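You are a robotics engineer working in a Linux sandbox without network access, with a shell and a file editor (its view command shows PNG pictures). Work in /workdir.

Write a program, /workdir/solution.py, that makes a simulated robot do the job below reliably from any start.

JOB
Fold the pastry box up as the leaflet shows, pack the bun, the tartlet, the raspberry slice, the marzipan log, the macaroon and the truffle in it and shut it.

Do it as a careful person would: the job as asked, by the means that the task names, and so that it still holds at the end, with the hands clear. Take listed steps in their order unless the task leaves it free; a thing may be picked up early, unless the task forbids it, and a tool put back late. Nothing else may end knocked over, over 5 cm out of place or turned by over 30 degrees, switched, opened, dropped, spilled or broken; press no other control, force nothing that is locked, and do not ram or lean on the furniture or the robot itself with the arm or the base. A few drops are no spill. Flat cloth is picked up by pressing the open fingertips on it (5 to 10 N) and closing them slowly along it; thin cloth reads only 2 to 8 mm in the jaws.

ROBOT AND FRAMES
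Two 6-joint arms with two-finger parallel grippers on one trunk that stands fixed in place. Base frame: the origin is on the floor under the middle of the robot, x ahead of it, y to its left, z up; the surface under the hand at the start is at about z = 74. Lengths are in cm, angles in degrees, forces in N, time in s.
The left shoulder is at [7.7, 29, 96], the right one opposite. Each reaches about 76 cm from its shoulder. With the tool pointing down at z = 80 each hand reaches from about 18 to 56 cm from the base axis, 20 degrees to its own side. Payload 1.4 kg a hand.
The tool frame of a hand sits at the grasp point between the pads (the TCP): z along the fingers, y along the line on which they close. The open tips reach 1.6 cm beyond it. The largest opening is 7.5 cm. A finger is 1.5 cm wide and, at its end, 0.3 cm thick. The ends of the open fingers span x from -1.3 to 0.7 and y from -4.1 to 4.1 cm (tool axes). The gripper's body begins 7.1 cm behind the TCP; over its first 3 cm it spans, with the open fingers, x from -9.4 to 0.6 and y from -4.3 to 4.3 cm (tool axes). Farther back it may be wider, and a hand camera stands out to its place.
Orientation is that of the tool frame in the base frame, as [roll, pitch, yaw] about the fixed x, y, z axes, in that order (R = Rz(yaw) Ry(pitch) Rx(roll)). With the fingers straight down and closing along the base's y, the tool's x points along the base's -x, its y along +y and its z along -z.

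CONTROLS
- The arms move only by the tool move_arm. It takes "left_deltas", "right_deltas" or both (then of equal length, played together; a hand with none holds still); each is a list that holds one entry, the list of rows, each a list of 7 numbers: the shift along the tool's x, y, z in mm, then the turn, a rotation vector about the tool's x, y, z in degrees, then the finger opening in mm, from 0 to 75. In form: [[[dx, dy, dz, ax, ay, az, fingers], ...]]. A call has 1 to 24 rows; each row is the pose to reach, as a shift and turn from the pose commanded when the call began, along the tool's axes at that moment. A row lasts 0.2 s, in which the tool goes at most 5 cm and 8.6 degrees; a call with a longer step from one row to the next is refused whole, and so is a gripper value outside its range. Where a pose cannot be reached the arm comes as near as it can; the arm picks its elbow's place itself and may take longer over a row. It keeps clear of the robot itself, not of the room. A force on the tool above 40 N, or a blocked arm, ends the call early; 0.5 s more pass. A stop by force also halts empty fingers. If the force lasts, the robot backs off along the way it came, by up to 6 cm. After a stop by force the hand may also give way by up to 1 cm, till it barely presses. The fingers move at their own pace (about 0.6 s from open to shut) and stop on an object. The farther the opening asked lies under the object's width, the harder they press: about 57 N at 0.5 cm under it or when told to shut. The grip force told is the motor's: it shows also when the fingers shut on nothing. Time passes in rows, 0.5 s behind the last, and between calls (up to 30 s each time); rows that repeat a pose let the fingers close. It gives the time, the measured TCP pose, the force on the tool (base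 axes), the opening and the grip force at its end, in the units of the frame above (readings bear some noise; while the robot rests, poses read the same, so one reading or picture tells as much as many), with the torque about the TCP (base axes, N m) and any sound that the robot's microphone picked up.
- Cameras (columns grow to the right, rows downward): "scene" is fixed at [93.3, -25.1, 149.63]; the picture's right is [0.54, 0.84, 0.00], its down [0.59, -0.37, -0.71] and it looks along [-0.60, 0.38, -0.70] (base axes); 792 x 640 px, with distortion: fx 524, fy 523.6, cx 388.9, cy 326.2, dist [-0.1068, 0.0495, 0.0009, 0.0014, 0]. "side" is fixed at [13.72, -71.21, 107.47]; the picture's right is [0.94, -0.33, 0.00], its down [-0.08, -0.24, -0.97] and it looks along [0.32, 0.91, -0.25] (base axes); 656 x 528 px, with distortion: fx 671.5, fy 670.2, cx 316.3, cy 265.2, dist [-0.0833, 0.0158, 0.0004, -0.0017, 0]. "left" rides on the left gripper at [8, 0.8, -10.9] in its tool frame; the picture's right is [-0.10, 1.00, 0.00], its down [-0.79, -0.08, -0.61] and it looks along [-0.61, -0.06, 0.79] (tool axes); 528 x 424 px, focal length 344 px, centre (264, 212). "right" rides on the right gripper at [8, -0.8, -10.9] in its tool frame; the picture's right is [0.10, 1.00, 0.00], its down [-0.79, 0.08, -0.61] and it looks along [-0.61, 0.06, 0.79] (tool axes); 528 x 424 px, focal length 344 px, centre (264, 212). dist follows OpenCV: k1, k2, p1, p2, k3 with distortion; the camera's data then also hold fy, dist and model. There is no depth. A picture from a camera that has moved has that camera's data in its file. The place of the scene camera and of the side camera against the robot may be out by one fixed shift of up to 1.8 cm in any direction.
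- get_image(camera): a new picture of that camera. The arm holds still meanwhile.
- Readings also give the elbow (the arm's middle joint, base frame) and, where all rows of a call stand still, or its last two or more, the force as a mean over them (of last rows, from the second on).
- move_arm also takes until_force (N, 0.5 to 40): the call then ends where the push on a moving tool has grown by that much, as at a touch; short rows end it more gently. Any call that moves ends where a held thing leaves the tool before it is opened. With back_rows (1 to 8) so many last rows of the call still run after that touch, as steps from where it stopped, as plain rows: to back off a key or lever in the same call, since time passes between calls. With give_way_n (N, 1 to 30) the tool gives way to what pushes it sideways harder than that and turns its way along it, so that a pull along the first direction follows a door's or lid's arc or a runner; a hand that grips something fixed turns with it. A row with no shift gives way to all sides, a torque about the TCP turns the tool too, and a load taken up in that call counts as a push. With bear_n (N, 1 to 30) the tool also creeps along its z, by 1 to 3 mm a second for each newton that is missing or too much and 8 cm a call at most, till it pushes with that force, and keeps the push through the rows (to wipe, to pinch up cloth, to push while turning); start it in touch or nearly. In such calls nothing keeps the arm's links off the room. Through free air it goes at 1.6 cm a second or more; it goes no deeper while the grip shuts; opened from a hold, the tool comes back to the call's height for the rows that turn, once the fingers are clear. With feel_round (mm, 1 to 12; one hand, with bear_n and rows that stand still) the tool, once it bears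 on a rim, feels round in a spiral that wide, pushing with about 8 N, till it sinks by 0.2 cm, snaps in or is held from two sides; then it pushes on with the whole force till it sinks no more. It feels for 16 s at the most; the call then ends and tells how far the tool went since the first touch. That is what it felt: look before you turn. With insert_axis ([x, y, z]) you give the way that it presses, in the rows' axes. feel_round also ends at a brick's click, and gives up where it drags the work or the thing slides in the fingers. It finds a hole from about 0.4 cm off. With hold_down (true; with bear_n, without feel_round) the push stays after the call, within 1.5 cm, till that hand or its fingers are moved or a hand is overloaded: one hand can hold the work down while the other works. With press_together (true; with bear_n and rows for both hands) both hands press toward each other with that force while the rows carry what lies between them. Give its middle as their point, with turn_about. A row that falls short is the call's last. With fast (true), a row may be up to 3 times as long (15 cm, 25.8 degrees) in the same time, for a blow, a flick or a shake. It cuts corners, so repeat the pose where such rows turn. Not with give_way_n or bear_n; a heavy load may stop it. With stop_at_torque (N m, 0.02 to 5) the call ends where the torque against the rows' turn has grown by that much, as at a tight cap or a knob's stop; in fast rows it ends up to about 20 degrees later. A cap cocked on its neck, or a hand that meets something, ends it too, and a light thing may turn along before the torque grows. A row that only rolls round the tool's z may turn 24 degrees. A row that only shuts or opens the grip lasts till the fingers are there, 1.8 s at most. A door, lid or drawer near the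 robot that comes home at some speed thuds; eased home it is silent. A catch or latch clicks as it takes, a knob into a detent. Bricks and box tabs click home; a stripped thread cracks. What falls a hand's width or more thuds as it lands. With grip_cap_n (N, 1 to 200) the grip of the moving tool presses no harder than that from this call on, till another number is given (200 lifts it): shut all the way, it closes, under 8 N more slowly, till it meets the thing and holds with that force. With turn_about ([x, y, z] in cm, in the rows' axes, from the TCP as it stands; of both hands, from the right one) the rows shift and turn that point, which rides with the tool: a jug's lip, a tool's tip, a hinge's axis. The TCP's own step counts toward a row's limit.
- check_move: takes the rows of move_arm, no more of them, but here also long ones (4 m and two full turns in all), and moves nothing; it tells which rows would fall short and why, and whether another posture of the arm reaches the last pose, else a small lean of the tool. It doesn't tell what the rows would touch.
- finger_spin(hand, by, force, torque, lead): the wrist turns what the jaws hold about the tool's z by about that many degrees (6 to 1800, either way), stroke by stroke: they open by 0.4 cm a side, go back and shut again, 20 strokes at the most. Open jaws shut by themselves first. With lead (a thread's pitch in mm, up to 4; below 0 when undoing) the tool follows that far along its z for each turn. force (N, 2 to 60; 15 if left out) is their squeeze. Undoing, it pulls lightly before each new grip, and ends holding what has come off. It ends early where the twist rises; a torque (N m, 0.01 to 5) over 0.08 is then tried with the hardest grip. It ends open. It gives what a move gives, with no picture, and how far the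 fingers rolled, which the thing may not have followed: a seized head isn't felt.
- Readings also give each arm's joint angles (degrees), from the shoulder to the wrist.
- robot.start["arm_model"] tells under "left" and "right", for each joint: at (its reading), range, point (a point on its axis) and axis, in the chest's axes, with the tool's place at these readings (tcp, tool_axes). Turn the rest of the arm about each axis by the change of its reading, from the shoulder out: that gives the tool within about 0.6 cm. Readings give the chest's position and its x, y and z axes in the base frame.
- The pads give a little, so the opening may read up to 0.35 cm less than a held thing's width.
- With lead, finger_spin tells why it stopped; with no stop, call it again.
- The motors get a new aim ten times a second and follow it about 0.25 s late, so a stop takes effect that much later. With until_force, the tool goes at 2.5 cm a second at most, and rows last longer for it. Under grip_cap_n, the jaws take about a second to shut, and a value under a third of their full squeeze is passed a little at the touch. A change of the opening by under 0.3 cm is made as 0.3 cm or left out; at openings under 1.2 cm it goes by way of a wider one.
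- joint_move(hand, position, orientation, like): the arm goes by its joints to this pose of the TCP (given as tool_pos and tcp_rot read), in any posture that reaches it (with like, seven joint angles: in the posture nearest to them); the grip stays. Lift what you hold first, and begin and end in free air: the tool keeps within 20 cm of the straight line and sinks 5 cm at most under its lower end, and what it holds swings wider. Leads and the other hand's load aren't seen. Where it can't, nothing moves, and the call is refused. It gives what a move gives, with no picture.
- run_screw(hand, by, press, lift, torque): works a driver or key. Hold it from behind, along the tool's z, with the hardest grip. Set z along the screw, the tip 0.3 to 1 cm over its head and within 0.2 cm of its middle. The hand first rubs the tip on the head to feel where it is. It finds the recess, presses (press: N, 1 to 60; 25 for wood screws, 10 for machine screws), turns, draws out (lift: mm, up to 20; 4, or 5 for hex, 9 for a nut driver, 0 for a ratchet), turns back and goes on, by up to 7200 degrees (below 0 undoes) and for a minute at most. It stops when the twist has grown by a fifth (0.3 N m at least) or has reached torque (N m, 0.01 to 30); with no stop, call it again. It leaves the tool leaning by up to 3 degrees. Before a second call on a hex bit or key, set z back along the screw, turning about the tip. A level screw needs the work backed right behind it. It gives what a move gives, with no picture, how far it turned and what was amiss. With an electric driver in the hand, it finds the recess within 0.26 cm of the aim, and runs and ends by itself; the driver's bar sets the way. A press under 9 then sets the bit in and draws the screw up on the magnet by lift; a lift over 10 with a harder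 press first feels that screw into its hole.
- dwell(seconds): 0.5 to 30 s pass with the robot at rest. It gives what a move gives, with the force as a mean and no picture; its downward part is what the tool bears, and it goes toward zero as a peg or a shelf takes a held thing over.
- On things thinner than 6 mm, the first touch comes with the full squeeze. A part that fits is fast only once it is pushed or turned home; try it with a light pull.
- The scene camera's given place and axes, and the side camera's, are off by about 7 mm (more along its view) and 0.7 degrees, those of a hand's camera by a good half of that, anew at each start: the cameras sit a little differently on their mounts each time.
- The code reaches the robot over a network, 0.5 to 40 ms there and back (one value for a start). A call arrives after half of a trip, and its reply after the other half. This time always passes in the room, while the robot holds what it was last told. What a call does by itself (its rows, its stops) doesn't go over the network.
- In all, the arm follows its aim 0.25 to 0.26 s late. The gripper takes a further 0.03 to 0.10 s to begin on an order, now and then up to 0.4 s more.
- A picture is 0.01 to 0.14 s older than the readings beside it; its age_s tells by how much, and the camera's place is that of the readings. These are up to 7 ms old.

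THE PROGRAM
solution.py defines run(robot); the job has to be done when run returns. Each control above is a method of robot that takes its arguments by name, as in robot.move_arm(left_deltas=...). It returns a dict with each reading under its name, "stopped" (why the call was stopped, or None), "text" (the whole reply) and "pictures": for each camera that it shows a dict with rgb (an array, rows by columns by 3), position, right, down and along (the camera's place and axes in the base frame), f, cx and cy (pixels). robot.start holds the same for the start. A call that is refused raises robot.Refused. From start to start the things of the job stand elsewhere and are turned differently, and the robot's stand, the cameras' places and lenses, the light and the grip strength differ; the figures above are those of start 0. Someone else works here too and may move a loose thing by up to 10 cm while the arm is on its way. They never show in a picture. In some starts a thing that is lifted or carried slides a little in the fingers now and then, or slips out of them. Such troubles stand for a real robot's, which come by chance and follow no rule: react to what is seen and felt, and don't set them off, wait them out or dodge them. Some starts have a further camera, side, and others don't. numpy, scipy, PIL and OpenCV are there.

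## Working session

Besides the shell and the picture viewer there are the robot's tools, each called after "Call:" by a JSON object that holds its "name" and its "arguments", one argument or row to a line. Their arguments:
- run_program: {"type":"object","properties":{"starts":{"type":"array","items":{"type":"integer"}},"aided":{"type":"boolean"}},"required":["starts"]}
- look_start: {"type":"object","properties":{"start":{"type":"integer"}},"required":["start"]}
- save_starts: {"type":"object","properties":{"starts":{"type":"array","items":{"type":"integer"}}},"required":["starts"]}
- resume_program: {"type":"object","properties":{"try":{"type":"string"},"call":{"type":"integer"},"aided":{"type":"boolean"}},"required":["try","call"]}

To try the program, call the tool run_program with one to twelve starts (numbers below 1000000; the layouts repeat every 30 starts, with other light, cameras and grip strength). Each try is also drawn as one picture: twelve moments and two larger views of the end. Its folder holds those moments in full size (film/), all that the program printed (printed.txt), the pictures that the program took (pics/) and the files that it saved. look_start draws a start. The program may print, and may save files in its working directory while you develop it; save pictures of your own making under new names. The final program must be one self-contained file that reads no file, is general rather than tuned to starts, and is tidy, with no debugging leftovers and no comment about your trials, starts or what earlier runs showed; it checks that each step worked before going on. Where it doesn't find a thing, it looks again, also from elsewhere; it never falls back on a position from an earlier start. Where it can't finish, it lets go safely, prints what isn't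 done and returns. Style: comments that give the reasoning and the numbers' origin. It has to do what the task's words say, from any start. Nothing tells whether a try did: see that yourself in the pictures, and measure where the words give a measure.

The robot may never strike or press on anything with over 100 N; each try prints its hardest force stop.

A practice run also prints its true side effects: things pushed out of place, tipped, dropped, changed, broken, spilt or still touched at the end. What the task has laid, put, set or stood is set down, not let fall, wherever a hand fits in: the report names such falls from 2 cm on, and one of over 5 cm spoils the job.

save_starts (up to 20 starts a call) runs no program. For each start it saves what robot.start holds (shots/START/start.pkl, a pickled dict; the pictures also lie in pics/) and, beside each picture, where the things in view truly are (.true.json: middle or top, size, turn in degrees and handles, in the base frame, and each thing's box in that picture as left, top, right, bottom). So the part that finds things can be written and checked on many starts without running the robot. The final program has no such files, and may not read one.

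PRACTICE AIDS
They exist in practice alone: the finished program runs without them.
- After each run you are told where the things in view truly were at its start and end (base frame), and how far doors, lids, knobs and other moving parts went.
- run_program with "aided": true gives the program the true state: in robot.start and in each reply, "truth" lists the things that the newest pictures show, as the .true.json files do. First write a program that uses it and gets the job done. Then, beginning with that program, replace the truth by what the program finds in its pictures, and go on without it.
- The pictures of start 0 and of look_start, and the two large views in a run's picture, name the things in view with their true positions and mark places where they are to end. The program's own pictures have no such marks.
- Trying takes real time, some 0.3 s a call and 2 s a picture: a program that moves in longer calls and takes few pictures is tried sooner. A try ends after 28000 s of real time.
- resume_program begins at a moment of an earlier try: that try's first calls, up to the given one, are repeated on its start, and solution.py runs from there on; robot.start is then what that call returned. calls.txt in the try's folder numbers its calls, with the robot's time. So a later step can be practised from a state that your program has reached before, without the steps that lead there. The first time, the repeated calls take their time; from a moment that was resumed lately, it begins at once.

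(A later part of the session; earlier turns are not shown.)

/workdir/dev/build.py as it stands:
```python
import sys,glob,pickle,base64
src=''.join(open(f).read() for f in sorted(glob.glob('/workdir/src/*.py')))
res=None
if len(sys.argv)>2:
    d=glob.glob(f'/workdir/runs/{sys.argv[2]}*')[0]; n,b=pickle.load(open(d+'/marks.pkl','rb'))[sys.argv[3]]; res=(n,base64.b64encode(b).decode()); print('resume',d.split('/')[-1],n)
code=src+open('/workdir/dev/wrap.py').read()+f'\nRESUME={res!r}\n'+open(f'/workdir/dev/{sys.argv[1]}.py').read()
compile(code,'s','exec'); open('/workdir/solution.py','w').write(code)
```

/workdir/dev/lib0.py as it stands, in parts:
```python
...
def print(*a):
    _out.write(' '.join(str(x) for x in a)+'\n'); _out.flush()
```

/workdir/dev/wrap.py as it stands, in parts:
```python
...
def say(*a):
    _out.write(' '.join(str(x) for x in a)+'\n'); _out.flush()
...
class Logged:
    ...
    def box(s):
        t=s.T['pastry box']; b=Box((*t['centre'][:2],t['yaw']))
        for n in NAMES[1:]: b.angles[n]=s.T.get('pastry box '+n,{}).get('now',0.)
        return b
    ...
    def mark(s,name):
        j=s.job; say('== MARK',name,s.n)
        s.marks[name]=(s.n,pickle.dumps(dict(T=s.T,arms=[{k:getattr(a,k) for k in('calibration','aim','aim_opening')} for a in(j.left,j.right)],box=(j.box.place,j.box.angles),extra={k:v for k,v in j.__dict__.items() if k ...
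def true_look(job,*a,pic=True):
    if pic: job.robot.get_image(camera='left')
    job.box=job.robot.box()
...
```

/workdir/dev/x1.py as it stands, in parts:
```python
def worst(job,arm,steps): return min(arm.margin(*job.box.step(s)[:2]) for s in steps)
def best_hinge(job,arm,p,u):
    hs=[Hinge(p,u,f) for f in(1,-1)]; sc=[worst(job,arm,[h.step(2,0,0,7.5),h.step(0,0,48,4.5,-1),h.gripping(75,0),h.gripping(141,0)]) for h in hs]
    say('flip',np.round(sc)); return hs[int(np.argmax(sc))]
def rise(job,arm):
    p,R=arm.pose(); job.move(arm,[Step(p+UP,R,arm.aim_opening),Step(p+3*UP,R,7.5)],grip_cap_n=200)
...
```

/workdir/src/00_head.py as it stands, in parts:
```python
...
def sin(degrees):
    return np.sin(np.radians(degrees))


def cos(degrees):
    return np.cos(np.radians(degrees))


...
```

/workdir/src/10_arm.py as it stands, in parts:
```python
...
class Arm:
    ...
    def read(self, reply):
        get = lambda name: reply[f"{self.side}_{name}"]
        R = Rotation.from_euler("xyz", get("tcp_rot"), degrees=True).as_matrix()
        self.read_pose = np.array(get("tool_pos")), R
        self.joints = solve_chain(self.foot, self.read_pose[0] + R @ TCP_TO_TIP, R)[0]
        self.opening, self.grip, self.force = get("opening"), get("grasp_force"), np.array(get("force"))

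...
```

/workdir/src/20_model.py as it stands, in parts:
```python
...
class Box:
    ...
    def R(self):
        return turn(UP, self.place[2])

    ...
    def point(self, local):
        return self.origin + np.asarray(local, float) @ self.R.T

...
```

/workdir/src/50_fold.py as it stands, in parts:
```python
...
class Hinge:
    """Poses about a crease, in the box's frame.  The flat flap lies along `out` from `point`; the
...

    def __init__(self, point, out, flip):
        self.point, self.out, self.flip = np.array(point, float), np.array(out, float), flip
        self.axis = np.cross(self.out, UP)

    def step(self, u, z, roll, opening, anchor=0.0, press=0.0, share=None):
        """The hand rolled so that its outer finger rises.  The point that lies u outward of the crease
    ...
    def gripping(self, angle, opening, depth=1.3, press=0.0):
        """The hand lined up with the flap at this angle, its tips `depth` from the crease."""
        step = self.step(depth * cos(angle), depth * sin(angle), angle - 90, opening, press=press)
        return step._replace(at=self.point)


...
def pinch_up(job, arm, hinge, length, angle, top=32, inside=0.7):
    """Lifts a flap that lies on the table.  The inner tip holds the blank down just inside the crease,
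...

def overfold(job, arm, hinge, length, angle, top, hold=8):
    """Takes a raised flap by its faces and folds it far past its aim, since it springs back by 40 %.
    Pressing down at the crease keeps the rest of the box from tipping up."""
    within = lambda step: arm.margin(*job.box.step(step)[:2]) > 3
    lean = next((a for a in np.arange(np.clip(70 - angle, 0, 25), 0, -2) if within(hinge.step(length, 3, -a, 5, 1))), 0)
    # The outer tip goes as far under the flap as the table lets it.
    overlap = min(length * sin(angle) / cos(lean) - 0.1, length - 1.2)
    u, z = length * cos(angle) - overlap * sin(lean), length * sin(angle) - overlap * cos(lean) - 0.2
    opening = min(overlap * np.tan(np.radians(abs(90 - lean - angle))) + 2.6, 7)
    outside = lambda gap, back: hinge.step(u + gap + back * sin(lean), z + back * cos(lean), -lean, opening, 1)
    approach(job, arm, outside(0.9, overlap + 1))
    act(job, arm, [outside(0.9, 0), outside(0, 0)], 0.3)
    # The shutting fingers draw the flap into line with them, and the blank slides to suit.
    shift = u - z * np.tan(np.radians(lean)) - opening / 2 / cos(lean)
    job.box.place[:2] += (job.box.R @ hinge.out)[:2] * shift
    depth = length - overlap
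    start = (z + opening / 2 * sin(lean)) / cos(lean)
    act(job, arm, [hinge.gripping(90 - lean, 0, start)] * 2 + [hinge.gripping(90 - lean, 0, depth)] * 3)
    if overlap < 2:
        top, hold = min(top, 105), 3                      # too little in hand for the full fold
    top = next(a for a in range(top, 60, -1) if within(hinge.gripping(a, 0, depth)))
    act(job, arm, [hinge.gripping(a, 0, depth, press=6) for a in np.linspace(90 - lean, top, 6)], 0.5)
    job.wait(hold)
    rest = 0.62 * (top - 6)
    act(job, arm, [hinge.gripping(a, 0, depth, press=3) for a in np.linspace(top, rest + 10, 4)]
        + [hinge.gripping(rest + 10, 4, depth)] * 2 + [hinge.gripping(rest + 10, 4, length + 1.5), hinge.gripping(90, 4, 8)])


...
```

```bash
cd /workdir && cat src/30_vision.py src/40_calibrate.py; cat dev/off.py dev/mont.py dev/draw.py; ls runs; ls runs/029_start13 runs/029_start13/pics | head -60
```

```text
# ---------------------------------------------------------------------------------- seeing the box

OUTLINE, FAINT, BUSY = range(3)      # how a mark shows: card against table, a crease, card on card
Marks = namedtuple("Marks", "points panels normals looks scale outward")
Fit = namedtuple("Fit", "box eye axes information support count")


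def sample(image, pixels):
    pixels = pixels.astype(np.float32)
    return cv2.remap(image, pixels[..., 0], pixels[..., 1], cv2.INTER_LINEAR, borderValue=0)


class View:
    """A picture with its camera, and the three maps that the box is found by."""

    def __init__(self, picture, arm=None):
        self.picture, self.rgb = picture, picture["rgb"]
        self.free = np.ones(self.rgb.shape[:2], np.float32)
        if arm:
            self.eye, self.axes = arm.camera()
            self.joints = arm.joints
            self.mask_hand(arm)
        else:
            self.eye = np.array(picture["position"], float)
            u, _, vt = np.linalg.svd(np.array([picture[k] for k in ("right", "down", "along")], float).T)
            self.axes = u @ vt                            # the given axes are rounded
        image = self.rgb.astype(np.float32) + 4
        smooth = cv2.GaussianBlur(image, (0, 0), 0.9)
        # log(red / blue) ignores light and shade; card stands about 0.27 above the table in it.
        self.tan = np.log(smooth[..., 0] / smooth[..., 2])
        self.light = np.log(cv2.GaussianBlur(image.mean(2), (0, 0), 0.6))
        # The flutes in a cut edge show as dark dashes, which make the picture busy there.
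        slopes = cv2.Sobel(self.light, -1, 1, 0) ** 2 + cv2.Sobel(self.light, -1, 0, 1) ** 2
        self.busy = np.sqrt(cv2.GaussianBlur(slopes, (0, 0), 1.3)) / 8

    def mask_hand(self, arm):
        """Leaves out the hand's own fingers (wedges, 3 cm thick at the root) and its body."""
        mask = np.zeros(self.free.shape, np.uint8)
        mask[int(0.77 * len(mask)):] = 1
        tip, R = arm.pose()
        for sign in (1, -1):
            finger = np.array([(.7, 0, 0), (-.6, 0, 0), (.7, .3, 0), (-.6, .3, 0), (.7, 0, -8.6), (.7, 2.8, -8.6),
                               (.7, 2.8, -6.9), (-9.4, 0, -6.9), (-9.4, 2.8, -6.9)])
            finger[:, 1] = sign * (finger[:, 1] + arm.opening / 2)
            cv2.fillConvexPoly(mask, cv2.convexHull(np.int32(self.project(tip + finger @ R.T))), 1)
        self.free = 1 - cv2.dilate(mask, np.ones((17, 17), np.uint8)).astype(np.float32)

    def pixels(self, Q):
        """Pixels of points given in the camera's own axes."""
        depth, p = np.maximum(Q[..., 2], 1e-3), self.picture
        x, y = Q[..., 0] / depth, Q[..., 1] / depth
        if "dist" in p:
            k1, k2, p1, p2, k3 = p["dist"]
            r2 = np.minimum(x * x + y * y, 1.3)           # the polynomial holds only within the picture
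            gain = 1 + r2 * (k1 + r2 * (k2 + r2 * k3))
            x, y = x * gain + 2 * p1 * x * y + p2 * (r2 + 2 * x * x), y * gain + p1 * (r2 + 2 * y * y) + 2 * p2 * x * y
        return np.stack([p["f"] * x + p["cx"] - 0.5, p.get("fy", p["f"]) * y + p["cy"] - 0.5], -1)

    def project(self, points):
        return self.pixels((points - self.eye) @ self.axes)


def visible_marks(view, box, eye, axes):
    """The box's marks that this camera sees, and what each should look like from there."""
    eye, axes = (eye - box.origin) @ box.R, box.R.T @ axes
    turns, shifts = placements(box.angles)
    R, P = turns[MARK_PANEL], box.marks()
    along, normal = np.einsum("nij,nj->ni", R, MARK_ALONG), R[:, :, 2]
    outward = np.cross(along, normal)
    project = lambda points: view.pixels((points - eye) @ axes)
    uv, distance = project(P), np.linalg.norm(P - eye, axis=1)
    scale = view.picture["f"] / distance                                   # pixels to the cm
    run = project(P + 0.1 * along) - uv
    length = np.linalg.norm(run, axis=1) + 1e-9
    normals = np.c_[run[:, 1], -run[:, 0]] / length[:, None]
    across = ((project(P + 0.1 * outward) - uv) * normals).sum(1)
    normals *= np.where(across < 0, -1, 1)[:, None]
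    facing = np.sign(((eye - P) * normal).sum(1))

    hits = ray_hits(eye, P + normal * (facing * HALF_CARD)[:, None], turns, shifts)
    hits[MARK_PANEL, np.arange(len(P))] = np.inf
    seen = (hits.min(0) > 1 - 0.45 / distance) & (length > 0.03 * scale) & (sample(view.free, uv[None])[0] > 0.9)
    flat = np.array([abs(box.angles[name]) < 12 for name in NAMES])[MARK_PANEL]
    seen &= (MARK_KIND != CREASE) | (flat & (facing > 0) & (abs(across) > 0.04 * scale))

    # An edge is an outline where a ray passing just outside it meets no other panel.
    beside = np.cross(along, P - eye)
    beside *= (np.sign((beside * outward).sum(1)) / np.linalg.norm(beside, axis=1))[:, None]
    alone = np.isinf(ray_hits(eye, P + 0.6 * beside, turns, shifts).min(0))
    looks = np.where(MARK_KIND == CUT, np.where(alone, OUTLINE, BUSY), np.where(MARK_KIND == CREASE, FAINT, BUSY))
    outer_face = np.sign(((project(P + 0.1 * normal) - uv) * normals).sum(1))
    lift = HALF_CARD * np.where(looks == OUTLINE, outer_face, np.where(MARK_KIND == CUT, 0, facing))
    points = MARK_POINT + np.outer(lift, UP)
    return Marks(*(a[seen] for a in (points, MARK_PANEL, normals, looks, scale, beside)))


def line_evidence(view, uv, marks, reach):
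    """How much each pixel within reach along each mark's normal looks like that mark, 0 to 1."""
    pad = 9
    offsets = np.arange(-reach - pad, reach + pad + 1)
    line = uv[:, None] + offsets[None, :, None] * marks.normals[:, None]
    sideways = (0.12 * marks.scale[:, None] * np.c_[-marks.normals[:, 1], marks.normals[:, 0]])[:, None]
    strip = lambda image: sum(sample(image, line + k * sideways) for k in range(-2, 3)) / 5
    at = lambda a, k: a[:, pad + k:a.shape[1] - pad + k]

    tan, busy, light = strip(view.tan), strip(view.busy), cv2.blur(strip(view.light), (3, 1))
    step = (at(tan, -2) + at(tan, -1) / 2 - at(tan, 1) / 2 - at(tan, 2)) / 1.5
    width = np.clip(np.round(0.4 * marks.scale), 2, 7).astype(int)[:, None]      # half a crease's width
    columns = np.arange(pad, len(offsets) - pad)[None]
    dip = np.minimum(*(np.take_along_axis(light, columns + s * width, 1) for s in (1, -1))) - at(light, 0)
    dashes = at(busy, 0) - np.minimum(at(busy, -5), at(busy, 5)) / 2
    # Each is scaled by about half of what a true line gives; a dip over 0.2 is a slot, not a crease.
    strength = np.choose(marks.looks[:, None], [step / 0.15, np.where(dip < 0.2, dip / 0.06, 0), dashes / 0.045])
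    strength = (np.maximum(strength, 0) ** 2).astype(np.float32)
    peak = cv2.dilate(strength, np.ones((1, 7), np.uint8))
    free = cv2.erode(strip(view.free), np.ones((1, 7), np.uint8))
    return strength ** 2 / ((1 + peak) * (peak + 1e-6)) * (at(free, 0) > 0.95)


def nearest_line(evidence, blur):
    """The offset of the line within about `blur` pixels of each mark, and the trust in it."""
    offsets = np.arange(evidence.shape[1]) - evidence.shape[1] // 2
    weights = evidence * np.exp(-0.5 * (offsets / blur) ** 2)
    total = weights.sum(1)
    return (weights * offsets).sum(1) / (total + 1e-9), total / (total + 0.35 + 0.02 * blur)


def fit_box(view, box, loose=(), play=(0.12, 0.3), blurs=(7, 5, 3.5, 2.5, 2, 1.5, 1.5), roam=2.0):
    """Draws the box's marks onto the lines in a picture.  It varies the box's place (by about
    `roam` cm), the loose creases and, by `play` (cm, degrees), the camera."""
    spread = np.r_[[roam, roam, 3 * roam], np.repeat(play, 3), np.full(len(loose), 15.0)]
    pivot = view.eye + 16 * view.axes[:, 2]               # about the fingertips

    def varied(x):
        other = Box(box.place + x[:3], box.angles)
        other.angles.update({name: box.angles[name] + change for name, change in zip(loose, x[9:])})
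        R = turn(x[6:9], 1)
        return other, pivot + x[3:6] + R @ (view.eye - pivot), R @ view.axes

    def pixels(x):
        other, eye, axes = varied(x)
        return view.pixels((other.point(other.marks(marks.points, marks.panels)) - eye) @ axes)

    x = np.zeros(len(spread))
    for blur in blurs:
        marks = visible_marks(view, *varied(x))
        if len(marks.points) < 20:
            return Fit(box, view.eye, view.axes, None, 0.0, 0)
        uv = pixels(x)
        offsets, trust = nearest_line(line_evidence(view, uv, marks, int(3 * blur) + 1), blur)
        J = np.array([((pixels(x + 0.01 * e) - uv) * marks.normals).sum(1) / 0.01 for e in np.eye(len(x))]).T
        weights = trust * np.array([1, 0.5, 0.4])[marks.looks] / (2 * blur ** 2)
        information = J.T @ (J * weights[:, None])
        x = x + np.linalg.solve(information + np.diag(spread ** -2), J.T @ (weights * offsets) - x / spread ** 2)
    return Fit(*varied(x), information, float((trust > 0.4).mean()), len(trust))


def score_box(view, box, eye, axes, blur=1.8):
    """Marks that find their line count for a guess and those that don't against it."""
    marks = visible_marks(view, box, eye, axes)
    if not len(marks.points):
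        return 0.0
    uv = view.pixels((box.point(box.marks(marks.points, marks.panels)) - eye) @ axes)
    return float((nearest_line(line_evidence(view, uv, marks, 5), blur)[1] - 0.3).sum())


def search_box(view, box, span, swing, pitch, keep=3):
    """The likeliest places within span (cm) and swing (degrees), on a grid of that pitch: those where
    card colour lies inside the box's outline and table colour outside it."""
    overhead = View.__new__(View)
    overhead.__dict__.update(picture={"f": 100.0, "cx": 200, "cy": 200}, free=np.ones((400, 400), np.float32))
    eye = view.eye if swing < 90 else box.origin + 100 * UP
    along = unit(box.point(7 * Y) - eye)
    right = unit(np.cross(along, X + Y / 3))
    marks = visible_marks(overhead, box, eye, np.column_stack([right, np.cross(along, right), along]))
    chosen = np.flatnonzero(marks.looks == OUTLINE)[::max(1, int(1.5 * pitch))]
    P, out = box.marks(marks.points, marks.panels)[chosen], marks.outward[chosen] * 0.9 * pitch
    shifts = grid(*[np.arange(-span, span + 0.01, pitch)] * 2, [0.0]).astype(np.float32)
    yaws, scores = box.place[2] + np.arange(-swing, swing + 0.01, 3 * pitch), []
    for yaw in yaws:
        inner, outer = (view.project((box.origin + (P + s * out) @ turn(UP, yaw).T).astype(np.float32) + shifts[:, None])
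                        for s in (-1, 1))
        step = sample(view.tan, inner) - sample(view.tan, outer)
        shade = sample(view.light, inner) - sample(view.light, outer)
        like = np.exp(-((step - 0.28) / 0.14) ** 2) * (shade > -0.9) * (shade < 0.25)
        scores.append(((like - 0.25) * sample(view.free, inner) * sample(view.free, outer)).sum(1))
    scores, places = np.array(scores), []
    for _ in range(keep):
        i, k = np.unravel_index(scores.argmax(), scores.shape)
        places.append([*(box.place[:2] + shifts[k, :2]), yaws[i]])
        scores[np.ix_(abs(wrap(yaws - yaws[i])) < 8 * pitch, abs(shifts - shifts[k]).max(1) < 2.5 * pitch)] = -np.inf
    return places


def find_box(view, box, span, swing, pitch, **options):
    """The best fit from the likeliest places."""
    fits = [fit_box(view, Box(place, box.angles), **options) for place in search_box(view, box, span, swing, pitch)]
    return max(fits, key=lambda fit: fit.count * (fit.support - 0.5))


# ------------------------------------------------------------------------------------- calibration

# The joints read up to 5 degrees off, which puts the fingertips 2 cm out.  The flat blank is a good
# target: each picture of it tells where the camera truly was, and a few postures tell the offsets.
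REPEAT = np.repeat([0.07, 0.2], 3)      # cm and degrees that the joints' play leaves unexplained


def solve_calibration(arm, sights, place, doubt):
    """The calibration and the blank's place (known within `doubt`) that best explain the sights,
    each of which is a view and its fit.  Also gives each sight's misfit in standard deviations."""
    spread = np.r_[CALIBRATION_SPREAD, doubt]
    weights = [np.linalg.cholesky(np.linalg.inv(np.linalg.inv(fit.information[3:9, 3:9] + 1e-3 * np.eye(6))
                                                + np.diag(REPEAT ** 2))).T for _, fit in sights]

    def misfits(x):
        box, rows = Box(place + x[15:]), []
        for (view, fit), weight in zip(sights, weights):
            eye, axes = arm.camera(view.joints, x[:15])
            R = fit.box.R @ box.R.T
            eye, axes = fit.box.origin + R @ (eye - box.origin), R @ axes
            shift = eye - fit.eye + 16 * (axes - fit.axes)[:, 2]
            rows.append(weight @ np.r_[shift, turn_vector(axes @ fit.axes.T)])
        return np.array(rows)

    x, trust = np.r_[arm.calibration, 0, 0, 0], np.ones(len(sights))
    for round_ in range(6):
        r = misfits(x)
        if round_ > 1:                                    # a picture that was misread loses its say
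            trust = 1 / (1 + (r ** 2).mean(1) / 6)
        J = np.array([((misfits(x + 0.01 * e) - r) * trust[:, None]).ravel() / 0.01 for e in np.eye(18)]).T
        x -= np.linalg.solve(J.T @ J + np.diag(spread ** -2.0), J.T @ (r * trust[:, None]).ravel() + x / spread ** 2)
    return x[:15], place + x[15:], np.sqrt((misfits(x) ** 2).mean(1))


def sight_of_blank(view, box, known):
    """Where the camera stood over the flat blank.  Until the calibration is `known`, that takes a search."""
    if known:
        fit = fit_box(view, box, play=(0.8, 2), roam=0.01)
        if fit.support > 0.75:
            return fit
    fit = find_box(view, box, 5, 10, 0.7, play=(1, 3))
    R = box.R @ fit.box.R.T                               # the same sight, with the blank back in its place
    return fit._replace(box=box, eye=box.origin + R @ (fit.eye - fit.box.origin), axes=R @ fit.axes)


def calibration_steps(arm, over):
    """Poses above a point of the table that differ in each wrist joint and in reach."""
    out = unit((over - arm.foot) * [1, 1, 0])
    side = np.cross(UP, out)
    for spin, lean_out, lean_side, ahead, aside, height in (
            (0, 0, 0, 0, 0, 15), (50, 28, 0, 4, -5, 12), (100, 0, -24, -3, 4, 11), (95, 0, 20, 0, -5, 11),
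            (30, -14, 0, -5, 5, 11), (-35, 22, 22, 3, -6, 10), (-100, 0, 24, -3, -3, 11), (-95, 10, -20, 2, 5, 11),
            (-10, 0, -26, -2, 6, 12)):
        R = turn(side, -lean_out) @ turn(out, -lean_side) @ turn(UP, spin) @ pointing_down(side)
        step = Step(over + ahead * out + aside * side + height * UP, R, 7.5)
        if arm.margin(step.tip, R) > 3:
            yield step
# offline: real modules + helpers
import sys,glob,json,pickle,time,os
exec(''.join(open(f).read() for f in sorted(glob.glob('/workdir/src/*.py'))))
np.set_printoptions(precision=2, suppress=True, linewidth=170)
if os.path.exists('/tmp/m.png'): os.remove('/tmp/m.png')
def start(s): return pickle.load(open(f'/workdir/shots/{s}/start.pkl','rb'))
def truths(s):
    T={}
    for f in glob.glob(f'/workdir/shots/{s}/pics/*.true.json'):
        for t in json.load(open(f))['things']: T[t['name']]=t
    return T
def tile(ims,cols,f=1.,name='/tmp/m.png'):
    H=max(i.shape[0] for i in ims); W=max(i.shape[1] for i in ims); ims=[np.pad(i,((0,H-i.shape[0]),(0,W-i.shape[1]),(0,0))) for i in ims]
    ims=[cv2.resize(i,None,fx=f,fy=f,interpolation=cv2.INTER_AREA) for i in ims]; ims+=[ims[0]*0]*(-len(ims)%cols)
    cv2.imwrite(name,np.vstack([np.hstack(ims[i:i+cols]) for i in range(0,len(ims),cols)])[...,::-1])
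exec(open('/workdir/dev/draw.py').read())
import sys
from PIL import Image, ImageDraw
def mont(files,out,cols=3,scale=1.0):
    ims=[Image.open(f).convert('RGB') for f in files]
    w=int(max(i.width for i in ims)*scale); h=int(max(i.height for i in ims)*scale)
    W=Image.new('RGB',(w*min(cols,len(ims)),h*((len(ims)+cols-1)//cols)))
    for k,(i,f) in enumerate(zip(ims,files)):
        s=min(w/i.width,h/i.height); i=i.resize((int(i.width*s),int(i.height*s)),Image.LANCZOS)
        d=ImageDraw.Draw(i); d.rectangle((0,0,110,12),fill=(0,0,0)); d.text((2,0),f.split('/')[-1][:-4],fill=(255,255,0))
        W.paste(i,((k%cols)*w,(k//cols)*h))
    W.save(out)
if __name__=='__main__':
    mont(sys.argv[3:],'/tmp/m.png',int(sys.argv[1]),float(sys.argv[2]))
def draw(view,fit,text=''):
    im=view.rgb.copy(); im[(cv2.morphologyEx(view.free,cv2.MORPH_GRADIENT,np.ones((2,2)))>0)]=(255,255,0)
    m=visible_marks(view,fit.box,fit.eye,fit.axes)
    if len(m.points):
        uv=view.pixels((fit.box.point(fit.box.marks(m.points,m.panels))-fit.eye)@fit.axes); w=nearest_line(line_evidence(view,uv,m,5),1.5)[1]
        for (u,v),k,t in zip(uv,m.looks,w): cv2.circle(im,(int(u*8+4),int(v*8+4)),9,[(0,200,0),(0,120,255),(0,255,255)][k] if t>.4 else (255,0,0),-1,8,3)
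    for c,t in(((0,0,0),3),((255,255,255),1)): cv2.putText(im,f'{text} {fit.support:.2f} {fit.count}',(4,im.shape[0]-8),0,.5,c,t)
    return im
003_start0
004_start18
005_start18
006_start18
007_start18
008_start18
009_start22
010_start22
011_start22
012_start18
013_start10
014_start10
015_start10
016_start10
017_start10
018_start16
019_start13
020_start13
020_start25
020_start26
021_start13
022_start13
023_start13
024_start13
025_start13
026_start13
027_start13
028_start13
029_start13
runs/029_start13:
calls.txt
film
film.png
log.pkl
marks.pkl
out.txt
pics
printed.txt
solution.py

runs/029_start13/pics:
075_left.json
075_left.png
076_left.json
076_left.png
083_left.json
083_left.png
094_left.json
094_left.png
103_left.json
103_left.png
148_left.json
148_left.png
156_left.json
156_left.png
163_left.json
163_left.png
174_left.json
174_left.png
183_left.json
183_left.png
192_left.json
192_left.png
201_left.json
201_left.png
202_scene.json
202_scene.png
```

View /workdir/start0/pics/000_scene.png

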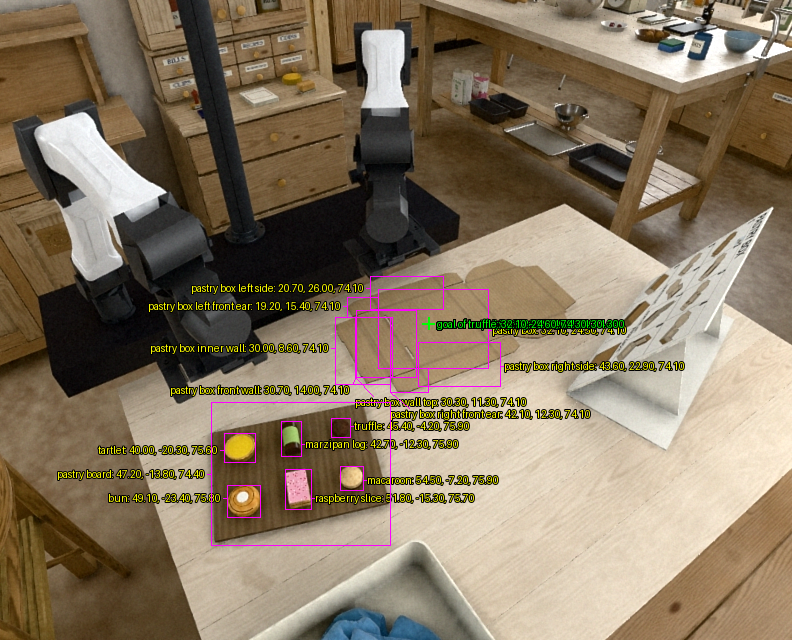

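```bash
cd /workdir && python dev/mont.py 2 1 runs/029_start13/pics/202_scene.png runs/029_start13/pics/201_left.png; tail -30 runs/029_start13/out.txt; python - <<'E'
import json
t=json.load(open('/workdir/shots/13/pics/000_scene.true.json'))
for x in t['things']: print(x)
E
```

```text
132 l 8.9,12.4,6.40 z-1,-0 o3.01 g0 f-5,-1,-0
133 l 9.0,12.6,0.92 z-0,-1 o0.19 g58 f-1,-1,1 rS=90 rBE=-0
134 l 4.4,9.2,0.93 z-0,0 o0.19 g58 f0,-1,4 rS=89 rBE=76
135 l 5.3,5.3,0.89 z-0,1 o0.19 g58 f2,1,4 rBE=126 @41.1,27.2,14.0 t0
136 l 5.3,5.3,0.87 z-0,1 o0.19 g58 f-1,0,4
137 l 4.6,9.1,8.04 z-1,-0 o2.01 g0 f0,1,-2 rS=83 rBE=73
== ear -1 1 [ 31. -58.]
139 l -9.2,10.2,6.80 z-0,-1 o3.01 g0 f1,-1,3
140 l -9.4,10.1,6.64 z-1,-0 o3.01 g0 f-2,-1,0
141 l -9.6,10.1,0.93 z0,-0 o0.19 g58 f-0,-0,2 lS=90 @41.6,27.2,13.0 t0
142 l -7.2,8.4,0.91 z1,1 o0.19 g58 f-1,-1,7 lS=88 lBE=76
143 l -7.8,5.9,0.91 z0,1 o0.19 g58 f3,-1,5 lS=89 lBE=139 @41.1,27.3,11.0 t0
144 l -7.8,5.9,0.91 z0,1 o0.19 g58 f2,-1,4
145 l -7.9,7.4,8.31 z-1,-0 o2.01 g0 f1,0,-3 lS=80 lBE=82
== ear -1 -1 [ 41. -62.]
147 l -9.2,-10.1,6.96 z-0,-1 o3.01 g0 f0,-1,1
148 l -9.4,-10.3,0.84 z-0,-1 o0.19 g58 f-0,1,1 lS=90 @41.1,27.3,12.0 t0
149 l -6.9,-8.6,0.79 z0,-1 o0.22 g58 f2,-0,2 lFE=75
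150 l -7.7,-6.3,1.01 z1,-1 o0.22 g58 f3,-2,4 lFE=138 @41.2,27.4,13.0 t1
151 l -7.7,-6.3,1.00 z1,-1 o0.22 g58 f2,-1,4
152 l -7.5,-7.7,8.48 z-1,-0 o2.01 g0 f-6,4,-1 lS=80 lFE=82 @41.1,27.2,12.0 t0
== ear 1 -1 [-60.   3.]
154 l 8.8,-12.6,7.05 z-0,-1 o3.01 g0 f0,0,1
155 l 9.0,-12.5,6.51 z-0,-1 o3.01 g0 f5,-3,-0
156 l 9.2,-12.5,1.12 z0,-1 o0.19 g58 f-3,1,1 rS=90 rFE=0
157 l 4.5,-9.1,1.06 z-1,-1 o0.22 g58 f-3,0,4 rFE=77
158 l 5.5,-5.2,1.03 z-2,-1 o0.22 g58 f-5,-1,7 rS=89 rFE=127 @41.7,29.3,0.0 t0
159 l 5.5,-5.1,1.08 z-2,-1 o0.22 g58 f-0,-1,5
160 l 5.0,-9.0,8.46 z-1,-1 o2.01 g0 f-1,0,-2 rS=83 rFE=75 @41.9,29.1,1.0 t0
== MARK ears 161
{'name': 'pastry box', 'centre': [45.7, 24.9, 74.1], 'size': [18.3, 16.3, 0.3], 'yaw': -1.0, 'tilt': 0, 'foot_top_z': [74.0, 74.3], 'box': [303, 243, 398, 306]}
{'name': 'bun', 'centre': [53.2, -25.6, 75.8], 'size': [5.0, 5.0, 2.0], 'yaw': 120.0, 'tilt': 0, 'foot_top_z': [74.8, 76.8], 'box': [483, 394, 506, 417]}
{'name': 'pastry box inside', 'top': [45.7, 25.0, 74.3], 'size': [15.6, 12.6], 'yaw': -1.0}
{'name': 'tartlet', 'centre': [48.4, -17.3, 75.6], 'size': [5.0, 5.0, 1.6], 'yaw': 120.0, 'tilt': 0, 'foot_top_z': [74.8, 76.4], 'box': [443, 375, 466, 396]}
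{'name': 'raspberry slice', 'centre': [60.6, -21.3, 75.7], 'size': [5.4, 3.2, 1.8], 'yaw': 120.0, 'tilt': 0, 'foot_top_z': [74.8, 76.6], 'box': [495, 362, 524, 387]}
{'name': 'marzipan log', 'centre': [55.7, -13.0, 75.9], 'size': [5.4, 2.6, 2.2], 'yaw': 120.0, 'tilt': 0, 'foot_top_z': [74.8, 77.0], 'box': [457, 347, 484, 368]}
{'name': 'macaroon', 'centre': [67.9, -17.0, 75.9], 'size': [3.8, 3.8, 2.2], 'yaw': 120.0, 'tilt': 0, 'foot_top_z': [74.8, 77.0], 'box': [516, 339, 533, 355]}
{'name': 'truffle', 'centre': [63.1, -8.7, 75.9], 'size': [3.3, 3.3, 2.2], 'yaw': 120.0, 'tilt': 0, 'foot_top_z': [74.8, 77.0], 'box': [479, 323, 493, 337]}
{'name': 'pastry box left front ear', 'centre': [33.9, 14.4, 74.1], 'handles': [[34.8, 12.1, 74.1]], 'moves': 'turns', 'axis': [-1.0, 0.03, 0.0], 'pivot': [33.9, 17.3, 74.1], 'now': -0.0, 'shut_open': [90.0, 0.0], 'box': [314, 305, 341, 330]}
{'name': 'pastry box inner wall', 'centre': [45.3, 8.9, 74.1], 'handles': [[45.2, 7.3, 74.1]], 'moves': 'turns', 'axis': [-1.0, 0.03, 0.0], 'pivot': [45.3, 11.2, 74.1], 'now': -0.0, 'shut_open': [90.0, 0.0], 'box': [343, 292, 417, 335]}
{'name': 'pastry box wall top', 'centre': [45.3, 11.5, 74.1], 'moves': 'turns', 'axis': [-1.0, 0.03, 0.0], 'pivot': [45.4, 11.9, 74.1], 'now': -0.0, 'shut_open': [90.0, 0.0], 'box': [342, 290, 408, 321]}
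{'name': 'pastry box front wall', 'centre': [45.4, 14.3, 74.1], 'moves': 'turns', 'axis': [-1.0, 0.03, 0.0], 'pivot': [45.5, 16.7, 74.1], 'now': -0.0, 'shut_open': [90.0, 0.0], 'box': [332, 277, 408, 321]}
{'name': 'pastry box left side', 'centre': [34.1, 25.2, 74.1], 'moves': 'turns', 'axis': [0.03, 1.0, 0.0], 'pivot': [36.5, 25.1, 74.1], 'now': 0.0, 'shut_open': [90.0, 0.0], 'box': [286, 261, 331, 313]}
{'name': 'pastry box right front ear', 'centre': [57.0, 13.8, 74.1], 'handles': [[56.5, 11.6, 74.1]], 'moves': 'turns', 'axis': [-1.0, 0.03, 0.0], 'pivot': [57.1, 16.8, 74.1], 'now': -0.0, 'shut_open': [90.0, 0.0], 'box': [398, 268, 422, 292]}
{'name': 'pastry box left back ear', 'centre': [34.4, 35.7, 74.1], 'handles': [[35.4, 37.7, 74.1]], 'moves': 'turns', 'axis': [1.0, -0.03, 0.0], 'pivot': [34.3, 33.0, 74.1], 'now': 0.0, 'shut_open': [90.0, 0.0], 'box': [281, 248, 302, 269]}
{'name': 'pastry box right side', 'centre': [57.2, 24.6, 74.1], 'moves': 'turns', 'axis': [-0.03, -1.0, 0.0], 'pivot': [54.8, 24.6, 74.1], 'now': 0.0, 'shut_open': [90.0, 0.0], 'box': [370, 230, 414, 276]}
```

View /tmp/m.png

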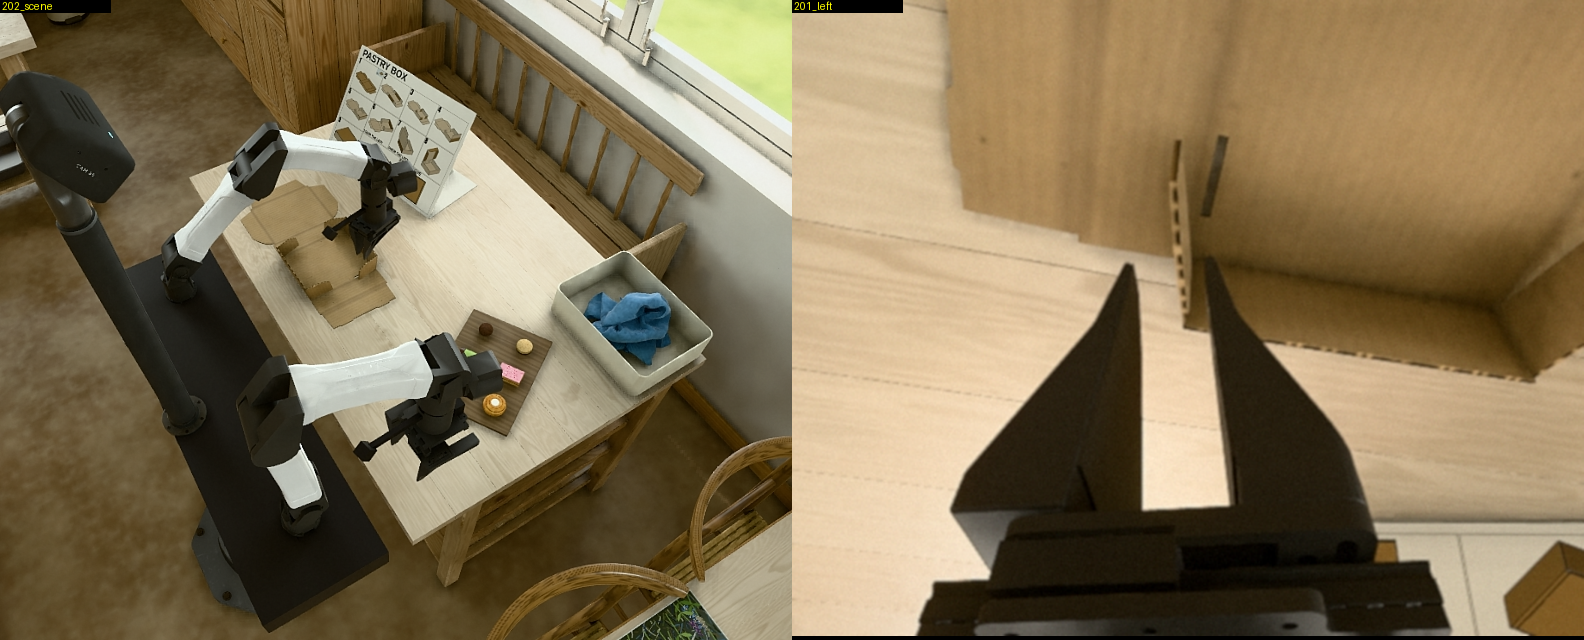

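```bash
cd /workdir && python - <<'E'
import re
s=open('src/50_fold.py').read()
s=s.replace('''    def __init__(self, point, out, flip):
        self.point, self.out, self.flip = np.array(point, float), np.array(out, float), flip
''','''    def __init__(self, point, out, flip, knuckle=0.0):
        self.point, self.out, self.flip = np.array(point, float), np.array(out, float), flip
        self.knuckle = knuckle                            # the strip between two creases that fold as one
''')
s=s.replace('''        step = self.step(depth * cos(angle), depth * sin(angle), angle - 90, opening, press=press)
        return step._replace(at=self.point)
''','''        return self.step(*self.reach(angle, depth), angle - 90, opening, press=press)._replace(at=self.point)

    def reach(self, angle, depth):
        """How far outward and up the flap is, `depth` along it."""
        rest = depth - self.knuckle
        return rest * cos(angle) + self.knuckle * cos(angle / 2), rest * sin(angle) + self.knuckle * sin(angle / 2)
''')
s=s.replace('''    overlap = min(length * sin(angle) / cos(lean) - 0.1, length - 1.2)
    u, z = length * cos(angle) - overlap * sin(lean), length * sin(angle) - overlap * cos(lean) - 0.2
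''','''    u, z = hinge.reach(angle, length)
    overlap = min(z / cos(lean) - 0.1, length - least)
    u, z = u - overlap * sin(lean), z - overlap * cos(lean) - 0.2
''')
s=s.replace("def overfold(job, arm, hinge, length, angle, top, hold=8):","def overfold(job, arm, hinge, length, angle, top, hold=8, least=1.2):")
open('src/50_fold.py','w').write(s)
E
sed '/^#MAIN/,$d' dev/x1.py > dev/xlib.py
cat > dev/x3.py <<'E'
def hk(job): return job.box.angles['wall top']+job.box.angles['inner wall']
def main(job):
    L=job.left; r=job.robot; true_look(job)
    for f in (1,-1):
        h=Hinge((2.0*f,-12.96,0),(0,-1,0),f,.68); s=h.step(0,0,0,7.5); say(f,'tool x',s.R[:,0],worst(job,L,[h.step(2,0,0,7.5),h.step(0,0,48,4.5,-1),h.gripping(75,0),h.gripping(148,0)]))
    h=best_hinge(job,L,(0,-12.96,0),(0,-1,0)); h.knuckle=.68; h.point[0]=2.0*np.sign(h.step(0,0,0,0).R[0,0])
    for k in range(3):
        if hk(job)>17: break
        try: pinch_up(job,L,h,5.37,hk(job),top=46)
        except Trouble: rise(job,L)
        true_look(job)
    r.mark('hook pinched')
    for k in range(2):
        if hk(job)>75: break
        overfold(job,L,h,5.37,hk(job),148,least=2.8); true_look(job)
    r.mark('hook'); r.get_image(camera='scene')
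E
sed -i "s#open('/workdir/dev/wrap.py').read()+#open('/workdir/dev/wrap.py').read()+open('/workdir/dev/xlib.py').read()+#" dev/build.py
python dev/build.py x3 029 ears
```

```text
resume 029_start13 161
```

Call:
{"name": "resume_program", "arguments": {
  "try": "029_start13",
  "call": 161,
  "aided": true
}}

```text
start 13: the program ran to its end; ended at 508 s after 44 calls; force stops 1, the hardest at 40 N; side effects: none; picture: runs/030_start13/film.png
truly, at the start (base frame, cm): pastry box middle [45.7, 24.9, 74.1], turned -1.0 degrees; bun middle [53.2, -25.6, 75.8], turned 120.0 degrees; pastry box inside top [45.7, 25.0, 74.3], turned -1.0 degrees; tartlet middle [48.4, -17.3, 75.6], turned 120.0 degrees; raspberry slice middle [60.6, -21.3, 75.7], turned 120.0 degrees; marzipan log middle [55.7, -13.0, 75.9], turned 120.0 degrees; macaroon middle [67.9, -17.0, 75.9], turned 120.0 degrees; truffle middle [63.1, -8.7, 75.9], turned 120.0 degrees; pastry box left front ear middle [33.9, 14.4, 74.1], turned to -0.0 degrees (shut 90.0, open 0.0); pastry box inner wall middle [45.3, 8.9, 74.1], turned to -0.0 degrees (shut 90.0, open 0.0); pastry box wall top middle [45.3, 11.5, 74.1], turned to -0.0 degrees (shut 90.0, open 0.0); pastry box front wall middle [45.4, 14.3, 74.1], turned to -0.0 degrees (shut 90.0, open 0.0); pastry box left side middle [34.1, 25.2, 74.1], turned to 0.0 degrees (shut 90.0, open 0.0); pastry box right front ear middle [57.0, 13.8, 74.1], turned to -0.0 degrees (shut 90.0, open 0.0); pastry box left back ear middle [34.4, 35.7, 74.1], turned to 0.0 degrees (shut 90.0, open 0.0); pastry box right side middle [57.2, 24.6, 74.1], turned to 0.0 degrees (shut 90.0, open 0.0)
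truly, at the end (base frame, cm): pastry box middle [42.1, 29.7, 74.1], turned 1.0 degrees; bun middle [53.2, -25.6, 75.8], turned 120.0 degrees; pastry box inside top [42.1, 29.9, 74.3], turned 1.0 degrees; tartlet middle [48.4, -17.3, 75.6], turned 120.0 degrees; raspberry slice middle [60.6, -21.3, 75.7], turned 120.0 degrees; marzipan log middle [55.7, -13.0, 75.9], turned 120.0 degrees; macaroon middle [67.9, -17.0, 75.9], turned 120.0 degrees; truffle middle [63.1, -8.7, 75.9], turned 120.0 degrees; pastry box inner wall middle [42.3, 15.9, 76.6], turned to 78.5 degrees (shut 90.0, open 0.0); pastry box wall top middle [42.3, 16.4, 74.2], turned to 6.3 degrees (shut 90.0, open 0.0); pastry box left front ear middle [35.5, 21.4, 77.0], turned to 80.7 degrees (shut 90.0, open 0.0); pastry box front wall middle [42.2, 19.1, 74.2], turned to 0.3 degrees (shut 90.0, open 0.0); pastry box right front ear middle [48.9, 21.2, 76.9], turned to 75.3 degrees (shut 90.0, open 0.0); pastry box left side middle [32.5, 29.6, 76.5], turned to 79.6 degrees (shut 90.0, open 0.0); pastry box right side middle [51.6, 29.8, 76.5], turned to 82.7 degrees (shut 90.0, open 0.0); pastry box left back ear middle [35.1, 37.9, 77.0], turned to 81.3 degrees (shut 90.0, open 0.0)
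truly, parts that move: pastry box left front ear turns from 90 (shut) to 0 (open) degrees: -0 at the start, -0.6 to 138 on the way, 80.7 at the end; pastry box inner wall turns from 90 (shut) to 0 (open) degrees: -0 at the start, -1.2 to 133.1 on the way, 78.5 at the end; pastry box wall top turns from 90 (shut) to 0 (open) degrees: -0 at the start, -0 to 17.6 on the way, 6.3 at the end; pastry box front wall turns from 90 (shut) to 0 (open) degrees: -0 at the start, -0.2 to 4.6 on the way, 0.3 at the end; pastry box left side turns from 90 (shut) to 0 (open) degrees: 0 at the start, 0 to 134.3 on the way, 79.6 at the end; pastry box right front ear turns from 90 (shut) to 0 (open) degrees: -0 at the start, -10.6 to 127.7 on the way, 75.3 at the end; pastry box left back ear turns from 90 (shut) to 0 (open) degrees: 0 at the start, -0.5 to 138.9 on the way, 81.3 at the end; pastry box right side turns from 90 (shut) to 0 (open) degrees: 0 at the start, 0 to 139.6 on the way, 82.7 at the end
```

```bash
cd /workdir && cat runs/030*/out.txt
```

```text
1 tool x [1. 0. 0.] -58.55888521713683
-1 tool x [-1.  0.  0.] 30.11172098615951
flip [-61.  33.]
163 l -2.0,-15.5,0.98 z0,1 o7.50 g0 f-2,2,3 rS=83 rFE=75 rBE=73 lS=80 lFE=82 lBE=82 @41.9,29.1,1.0 t0
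164 l -2.1,-15.5,-0.68 z0,2 o7.50 g0 f-3,1,24
165 l -2.1,-15.3,-0.68 z-0,2 o6.35 g14 f-1,1,22 T=1
166 l -2.0,-14.9,-0.71 z-0,3 o6.32 g13 f-0,-4,23
167 l -2.1,-14.7,-0.04 z0,-11 o6.23 g7 f1,-7,22 T=9 I=9
168 l -2.1,-14.7,-0.05 z0,-11 o6.23 g7 f1,-6,22
169 l -2.0,-14.4,0.37 z0,-22 o4.71 g0 f-2,-2,20 T=2 I=-1
170 l -2.2,-14.4,0.89 z-0,-24 o4.46 g0 f1,-1,1
171 l -2.3,-15.1,1.72 z-0,-1 o7.50 g0 f-4,1,1 @42.0,29.5,1.0 t0
173 l -2.1,-15.5,1.17 z0,1 o7.50 g0 f-1,0,2
174 l -2.2,-15.3,0.83 z-0,2 o7.50 g0 f1,0,-0
175 l -2.0,-15.4,-0.69 z-0,2 o7.50 g0 f-3,1,22
176 l -2.0,-15.3,-0.69 z-0,2 o6.29 g12 f-2,1,22
177 l -1.9,-15.0,-0.72 z-0,3 o6.29 g11 f1,-4,23
178 l -2.0,-14.9,-0.02 z0,-11 o6.01 g12 f0,-5,21 T=11 I=8
179 l -2.0,-14.8,-0.02 z0,-11 o6.01 g12 f0,-6,22
180 l -1.9,-14.9,0.55 z0,-22 o5.46 g8 f-2,-3,19 T=17 I=13
181 l -1.9,-14.9,0.55 z0,-22 o5.46 g8 f0,-3,19
182 l -2.0,-15.2,0.94 z0,-34 o4.71 g13 f-2,0,17 T=18 I=22 rFE=72
183 l -2.0,-15.2,0.94 z0,-34 o4.71 g13 f-1,-0,17
184 l -2.0,-14.8,1.25 z0,-45 o4.62 g6 f-1,-2,17 T=17 I=35 rFE=70
185 l -2.0,-14.8,1.25 z0,-45 o4.59 g6 f-1,-1,17 T=15 I=37
186 l -2.0,-15.1,1.78 z0,-47 o4.50 g0 f-2,-2,-0 T=5 I=17 @42.0,29.8,1.0 t0
187 l -2.1,-15.2,1.89 z-0,-1 o7.44 g0 f-5,3,1
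== MARK hook pinched 188
189 l -2.0,-17.6,3.51 z-0,24 o4.46 g0 f-5,6,1
190 l -2.1,-17.3,3.27 z-0,25 o4.46 g0 f-1,1,1
191 l -2.1,-15.7,0.74 z-0,24 o4.46 g0 f6,-7,1
192 l -2.2,-15.4,3.28 z-0,27 o0.19 g58 f-3,4,1 F=5 T=16 I=43 lFE=81
193 l -1.9,-13.1,2.90 z0,-12 o0.19 g58 f-1,1,8 F=-0 T=13 I=89 @42.0,29.6,0.0 t0
194 l -1.9,-13.2,2.90 z0,-12 o0.19 g58 f1,1,8
195 l -2.4,-14.6,7.42 z-1,-0 o4.00 g0 f3,-2,-0 T=6 I=49 @42.0,29.3,1.0 t0
197 l -2.2,-15.8,5.38 z-0,13 o3.50 g0 f0,0,1
198 l -2.2,-15.5,5.16 z-0,14 o3.50 g0 f3,-3,-1
199 l -2.4,-14.0,1.56 z-1,14 o3.50 g0 f3,-2,-0
200 l -2.4,-14.3,1.87 z-1,15 o0.19 g58 f1,1,-2 F=1 T=7 I=66 lBE=81 @41.9,29.8,1.0 t0
201 l -2.4,-12.0,0.81 z0,-56 o0.19 g58 f-2,-2,4 F=-0 T=14 I=133 rFE=75 @42.2,29.7,0.0 t0
202 l -2.4,-12.0,0.80 z0,-56 o0.19 g58 f-2,-2,5
203 l -2.2,-14.2,7.75 z0,-1 o4.00 g0 f-1,0,-2 T=6 I=78 @42.1,29.7,1.0 t0
== MARK hook 204
```

```bash
cd /workdir && cat > dev/x3.py <<'E'
def main(job):
    L=job.left; r=job.robot; true_look(job)
    h=Hinge((-2,-8.15,0),(0,-1,0),-1)
    for k,top in enumerate((46,58)):
        try: pinch_up(job,L,h,5.65,job.box.angles['front wall'],top=top,inside=1.15)
        except Trouble: rise(job,L)
        true_look(job); r.mark(f'front {k}')
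    r.get_image(camera='scene')
E
python dev/build.py x3 030 hook
```

```text
resume 030_start13 204
```

Call:
{"name": "resume_program", "arguments": {
  "try": "030_start13",
  "call": 204,
  "aided": true
}}

```text
start 13: the program ran to its end; ended at 580 s after 36 calls; force stops 0; side effects: none; picture: runs/031_start13/film.png
truly, at the start (base frame, cm): pastry box middle [45.7, 24.9, 74.1], turned -1.0 degrees; bun middle [53.2, -25.6, 75.8], turned 120.0 degrees; pastry box inside top [45.7, 25.0, 74.3], turned -1.0 degrees; tartlet middle [48.4, -17.3, 75.6], turned 120.0 degrees; raspberry slice middle [60.6, -21.3, 75.7], turned 120.0 degrees; marzipan log middle [55.7, -13.0, 75.9], turned 120.0 degrees; macaroon middle [67.9, -17.0, 75.9], turned 120.0 degrees; truffle middle [63.1, -8.7, 75.9], turned 120.0 degrees; pastry box left front ear middle [33.9, 14.4, 74.1], turned to -0.0 degrees (shut 90.0, open 0.0); pastry box inner wall middle [45.3, 8.9, 74.1], turned to -0.0 degrees (shut 90.0, open 0.0); pastry box wall top middle [45.3, 11.5, 74.1], turned to -0.0 degrees (shut 90.0, open 0.0); pastry box front wall middle [45.4, 14.3, 74.1], turned to -0.0 degrees (shut 90.0, open 0.0); pastry box left side middle [34.1, 25.2, 74.1], turned to 0.0 degrees (shut 90.0, open 0.0); pastry box right front ear middle [57.0, 13.8, 74.1], turned to -0.0 degrees (shut 90.0, open 0.0); pastry box left back ear middle [34.4, 35.7, 74.1], turned to 0.0 degrees (shut 90.0, open 0.0); pastry box right side middle [57.2, 24.6, 74.1], turned to 0.0 degrees (shut 90.0, open 0.0)
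truly, at the end (base frame, cm): pastry box middle [42.2, 30.9, 74.2], turned 1.0 degrees; bun middle [53.2, -25.6, 75.8], turned 120.0 degrees; pastry box inside top [42.2, 31.1, 74.3], turned 1.0 degrees; tartlet middle [48.4, -17.3, 75.6], turned 120.0 degrees; raspberry slice middle [60.6, -21.3, 75.7], turned 120.0 degrees; marzipan log middle [55.7, -13.0, 75.9], turned 120.0 degrees; macaroon middle [67.9, -17.0, 75.9], turned 120.0 degrees; truffle middle [63.1, -8.7, 75.9], turned 120.0 degrees; pastry box wall top middle [42.3, 19.2, 77.9], turned to 6.6 degrees (shut 90.0, open 0.0); pastry box front wall middle [42.3, 21.1, 75.9], turned to 45.5 degrees (shut 90.0, open 0.0); pastry box inner wall middle [42.3, 20.5, 79.9], turned to 78.6 degrees (shut 90.0, open 0.0); pastry box left front ear middle [35.5, 22.6, 77.1], turned to 81.5 degrees (shut 90.0, open 0.0); pastry box right front ear middle [49.3, 22.4, 77.2], turned to 75.2 degrees (shut 90.0, open 0.0); pastry box left side middle [32.6, 30.8, 76.5], turned to 77.5 degrees (shut 90.0, open 0.0); pastry box right side middle [52.0, 31.0, 76.5], turned to 76.2 degrees (shut 90.0, open 0.0); pastry box left back ear middle [35.1, 39.1, 77.1], turned to 81.0 degrees (shut 90.0, open 0.0)
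truly, parts that move: pastry box left front ear turns from 90 (shut) to 0 (open) degrees: -0 at the start, -0 to 87.2 on the way, 81.5 at the end; pastry box inner wall turns from 90 (shut) to 0 (open) degrees: -0 at the start, -1.2 to 133.1 on the way, 78.6 at the end; pastry box wall top turns from 90 (shut) to 0 (open) degrees: -0 at the start, -0 to 17.6 on the way, 6.6 at the end; pastry box front wall turns from 90 (shut) to 0 (open) degrees: -0 at the start, -0.2 to 81.2 on the way, 45.5 at the end; pastry box left side turns from 90 (shut) to 0 (open) degrees: 0 at the start, 0 to 79.8 on the way, 77.5 at the end; pastry box right front ear turns from 90 (shut) to 0 (open) degrees: -0 at the start, -0 to 87 on the way, 75.2 at the end; pastry box left back ear turns from 90 (shut) to 0 (open) degrees: 0 at the start, 0 to 82 on the way, 81 at the end; pastry box right side turns from 90 (shut) to 0 (open) degrees: 0 at the start, 0 to 83 on the way, 76.2 at the end
```

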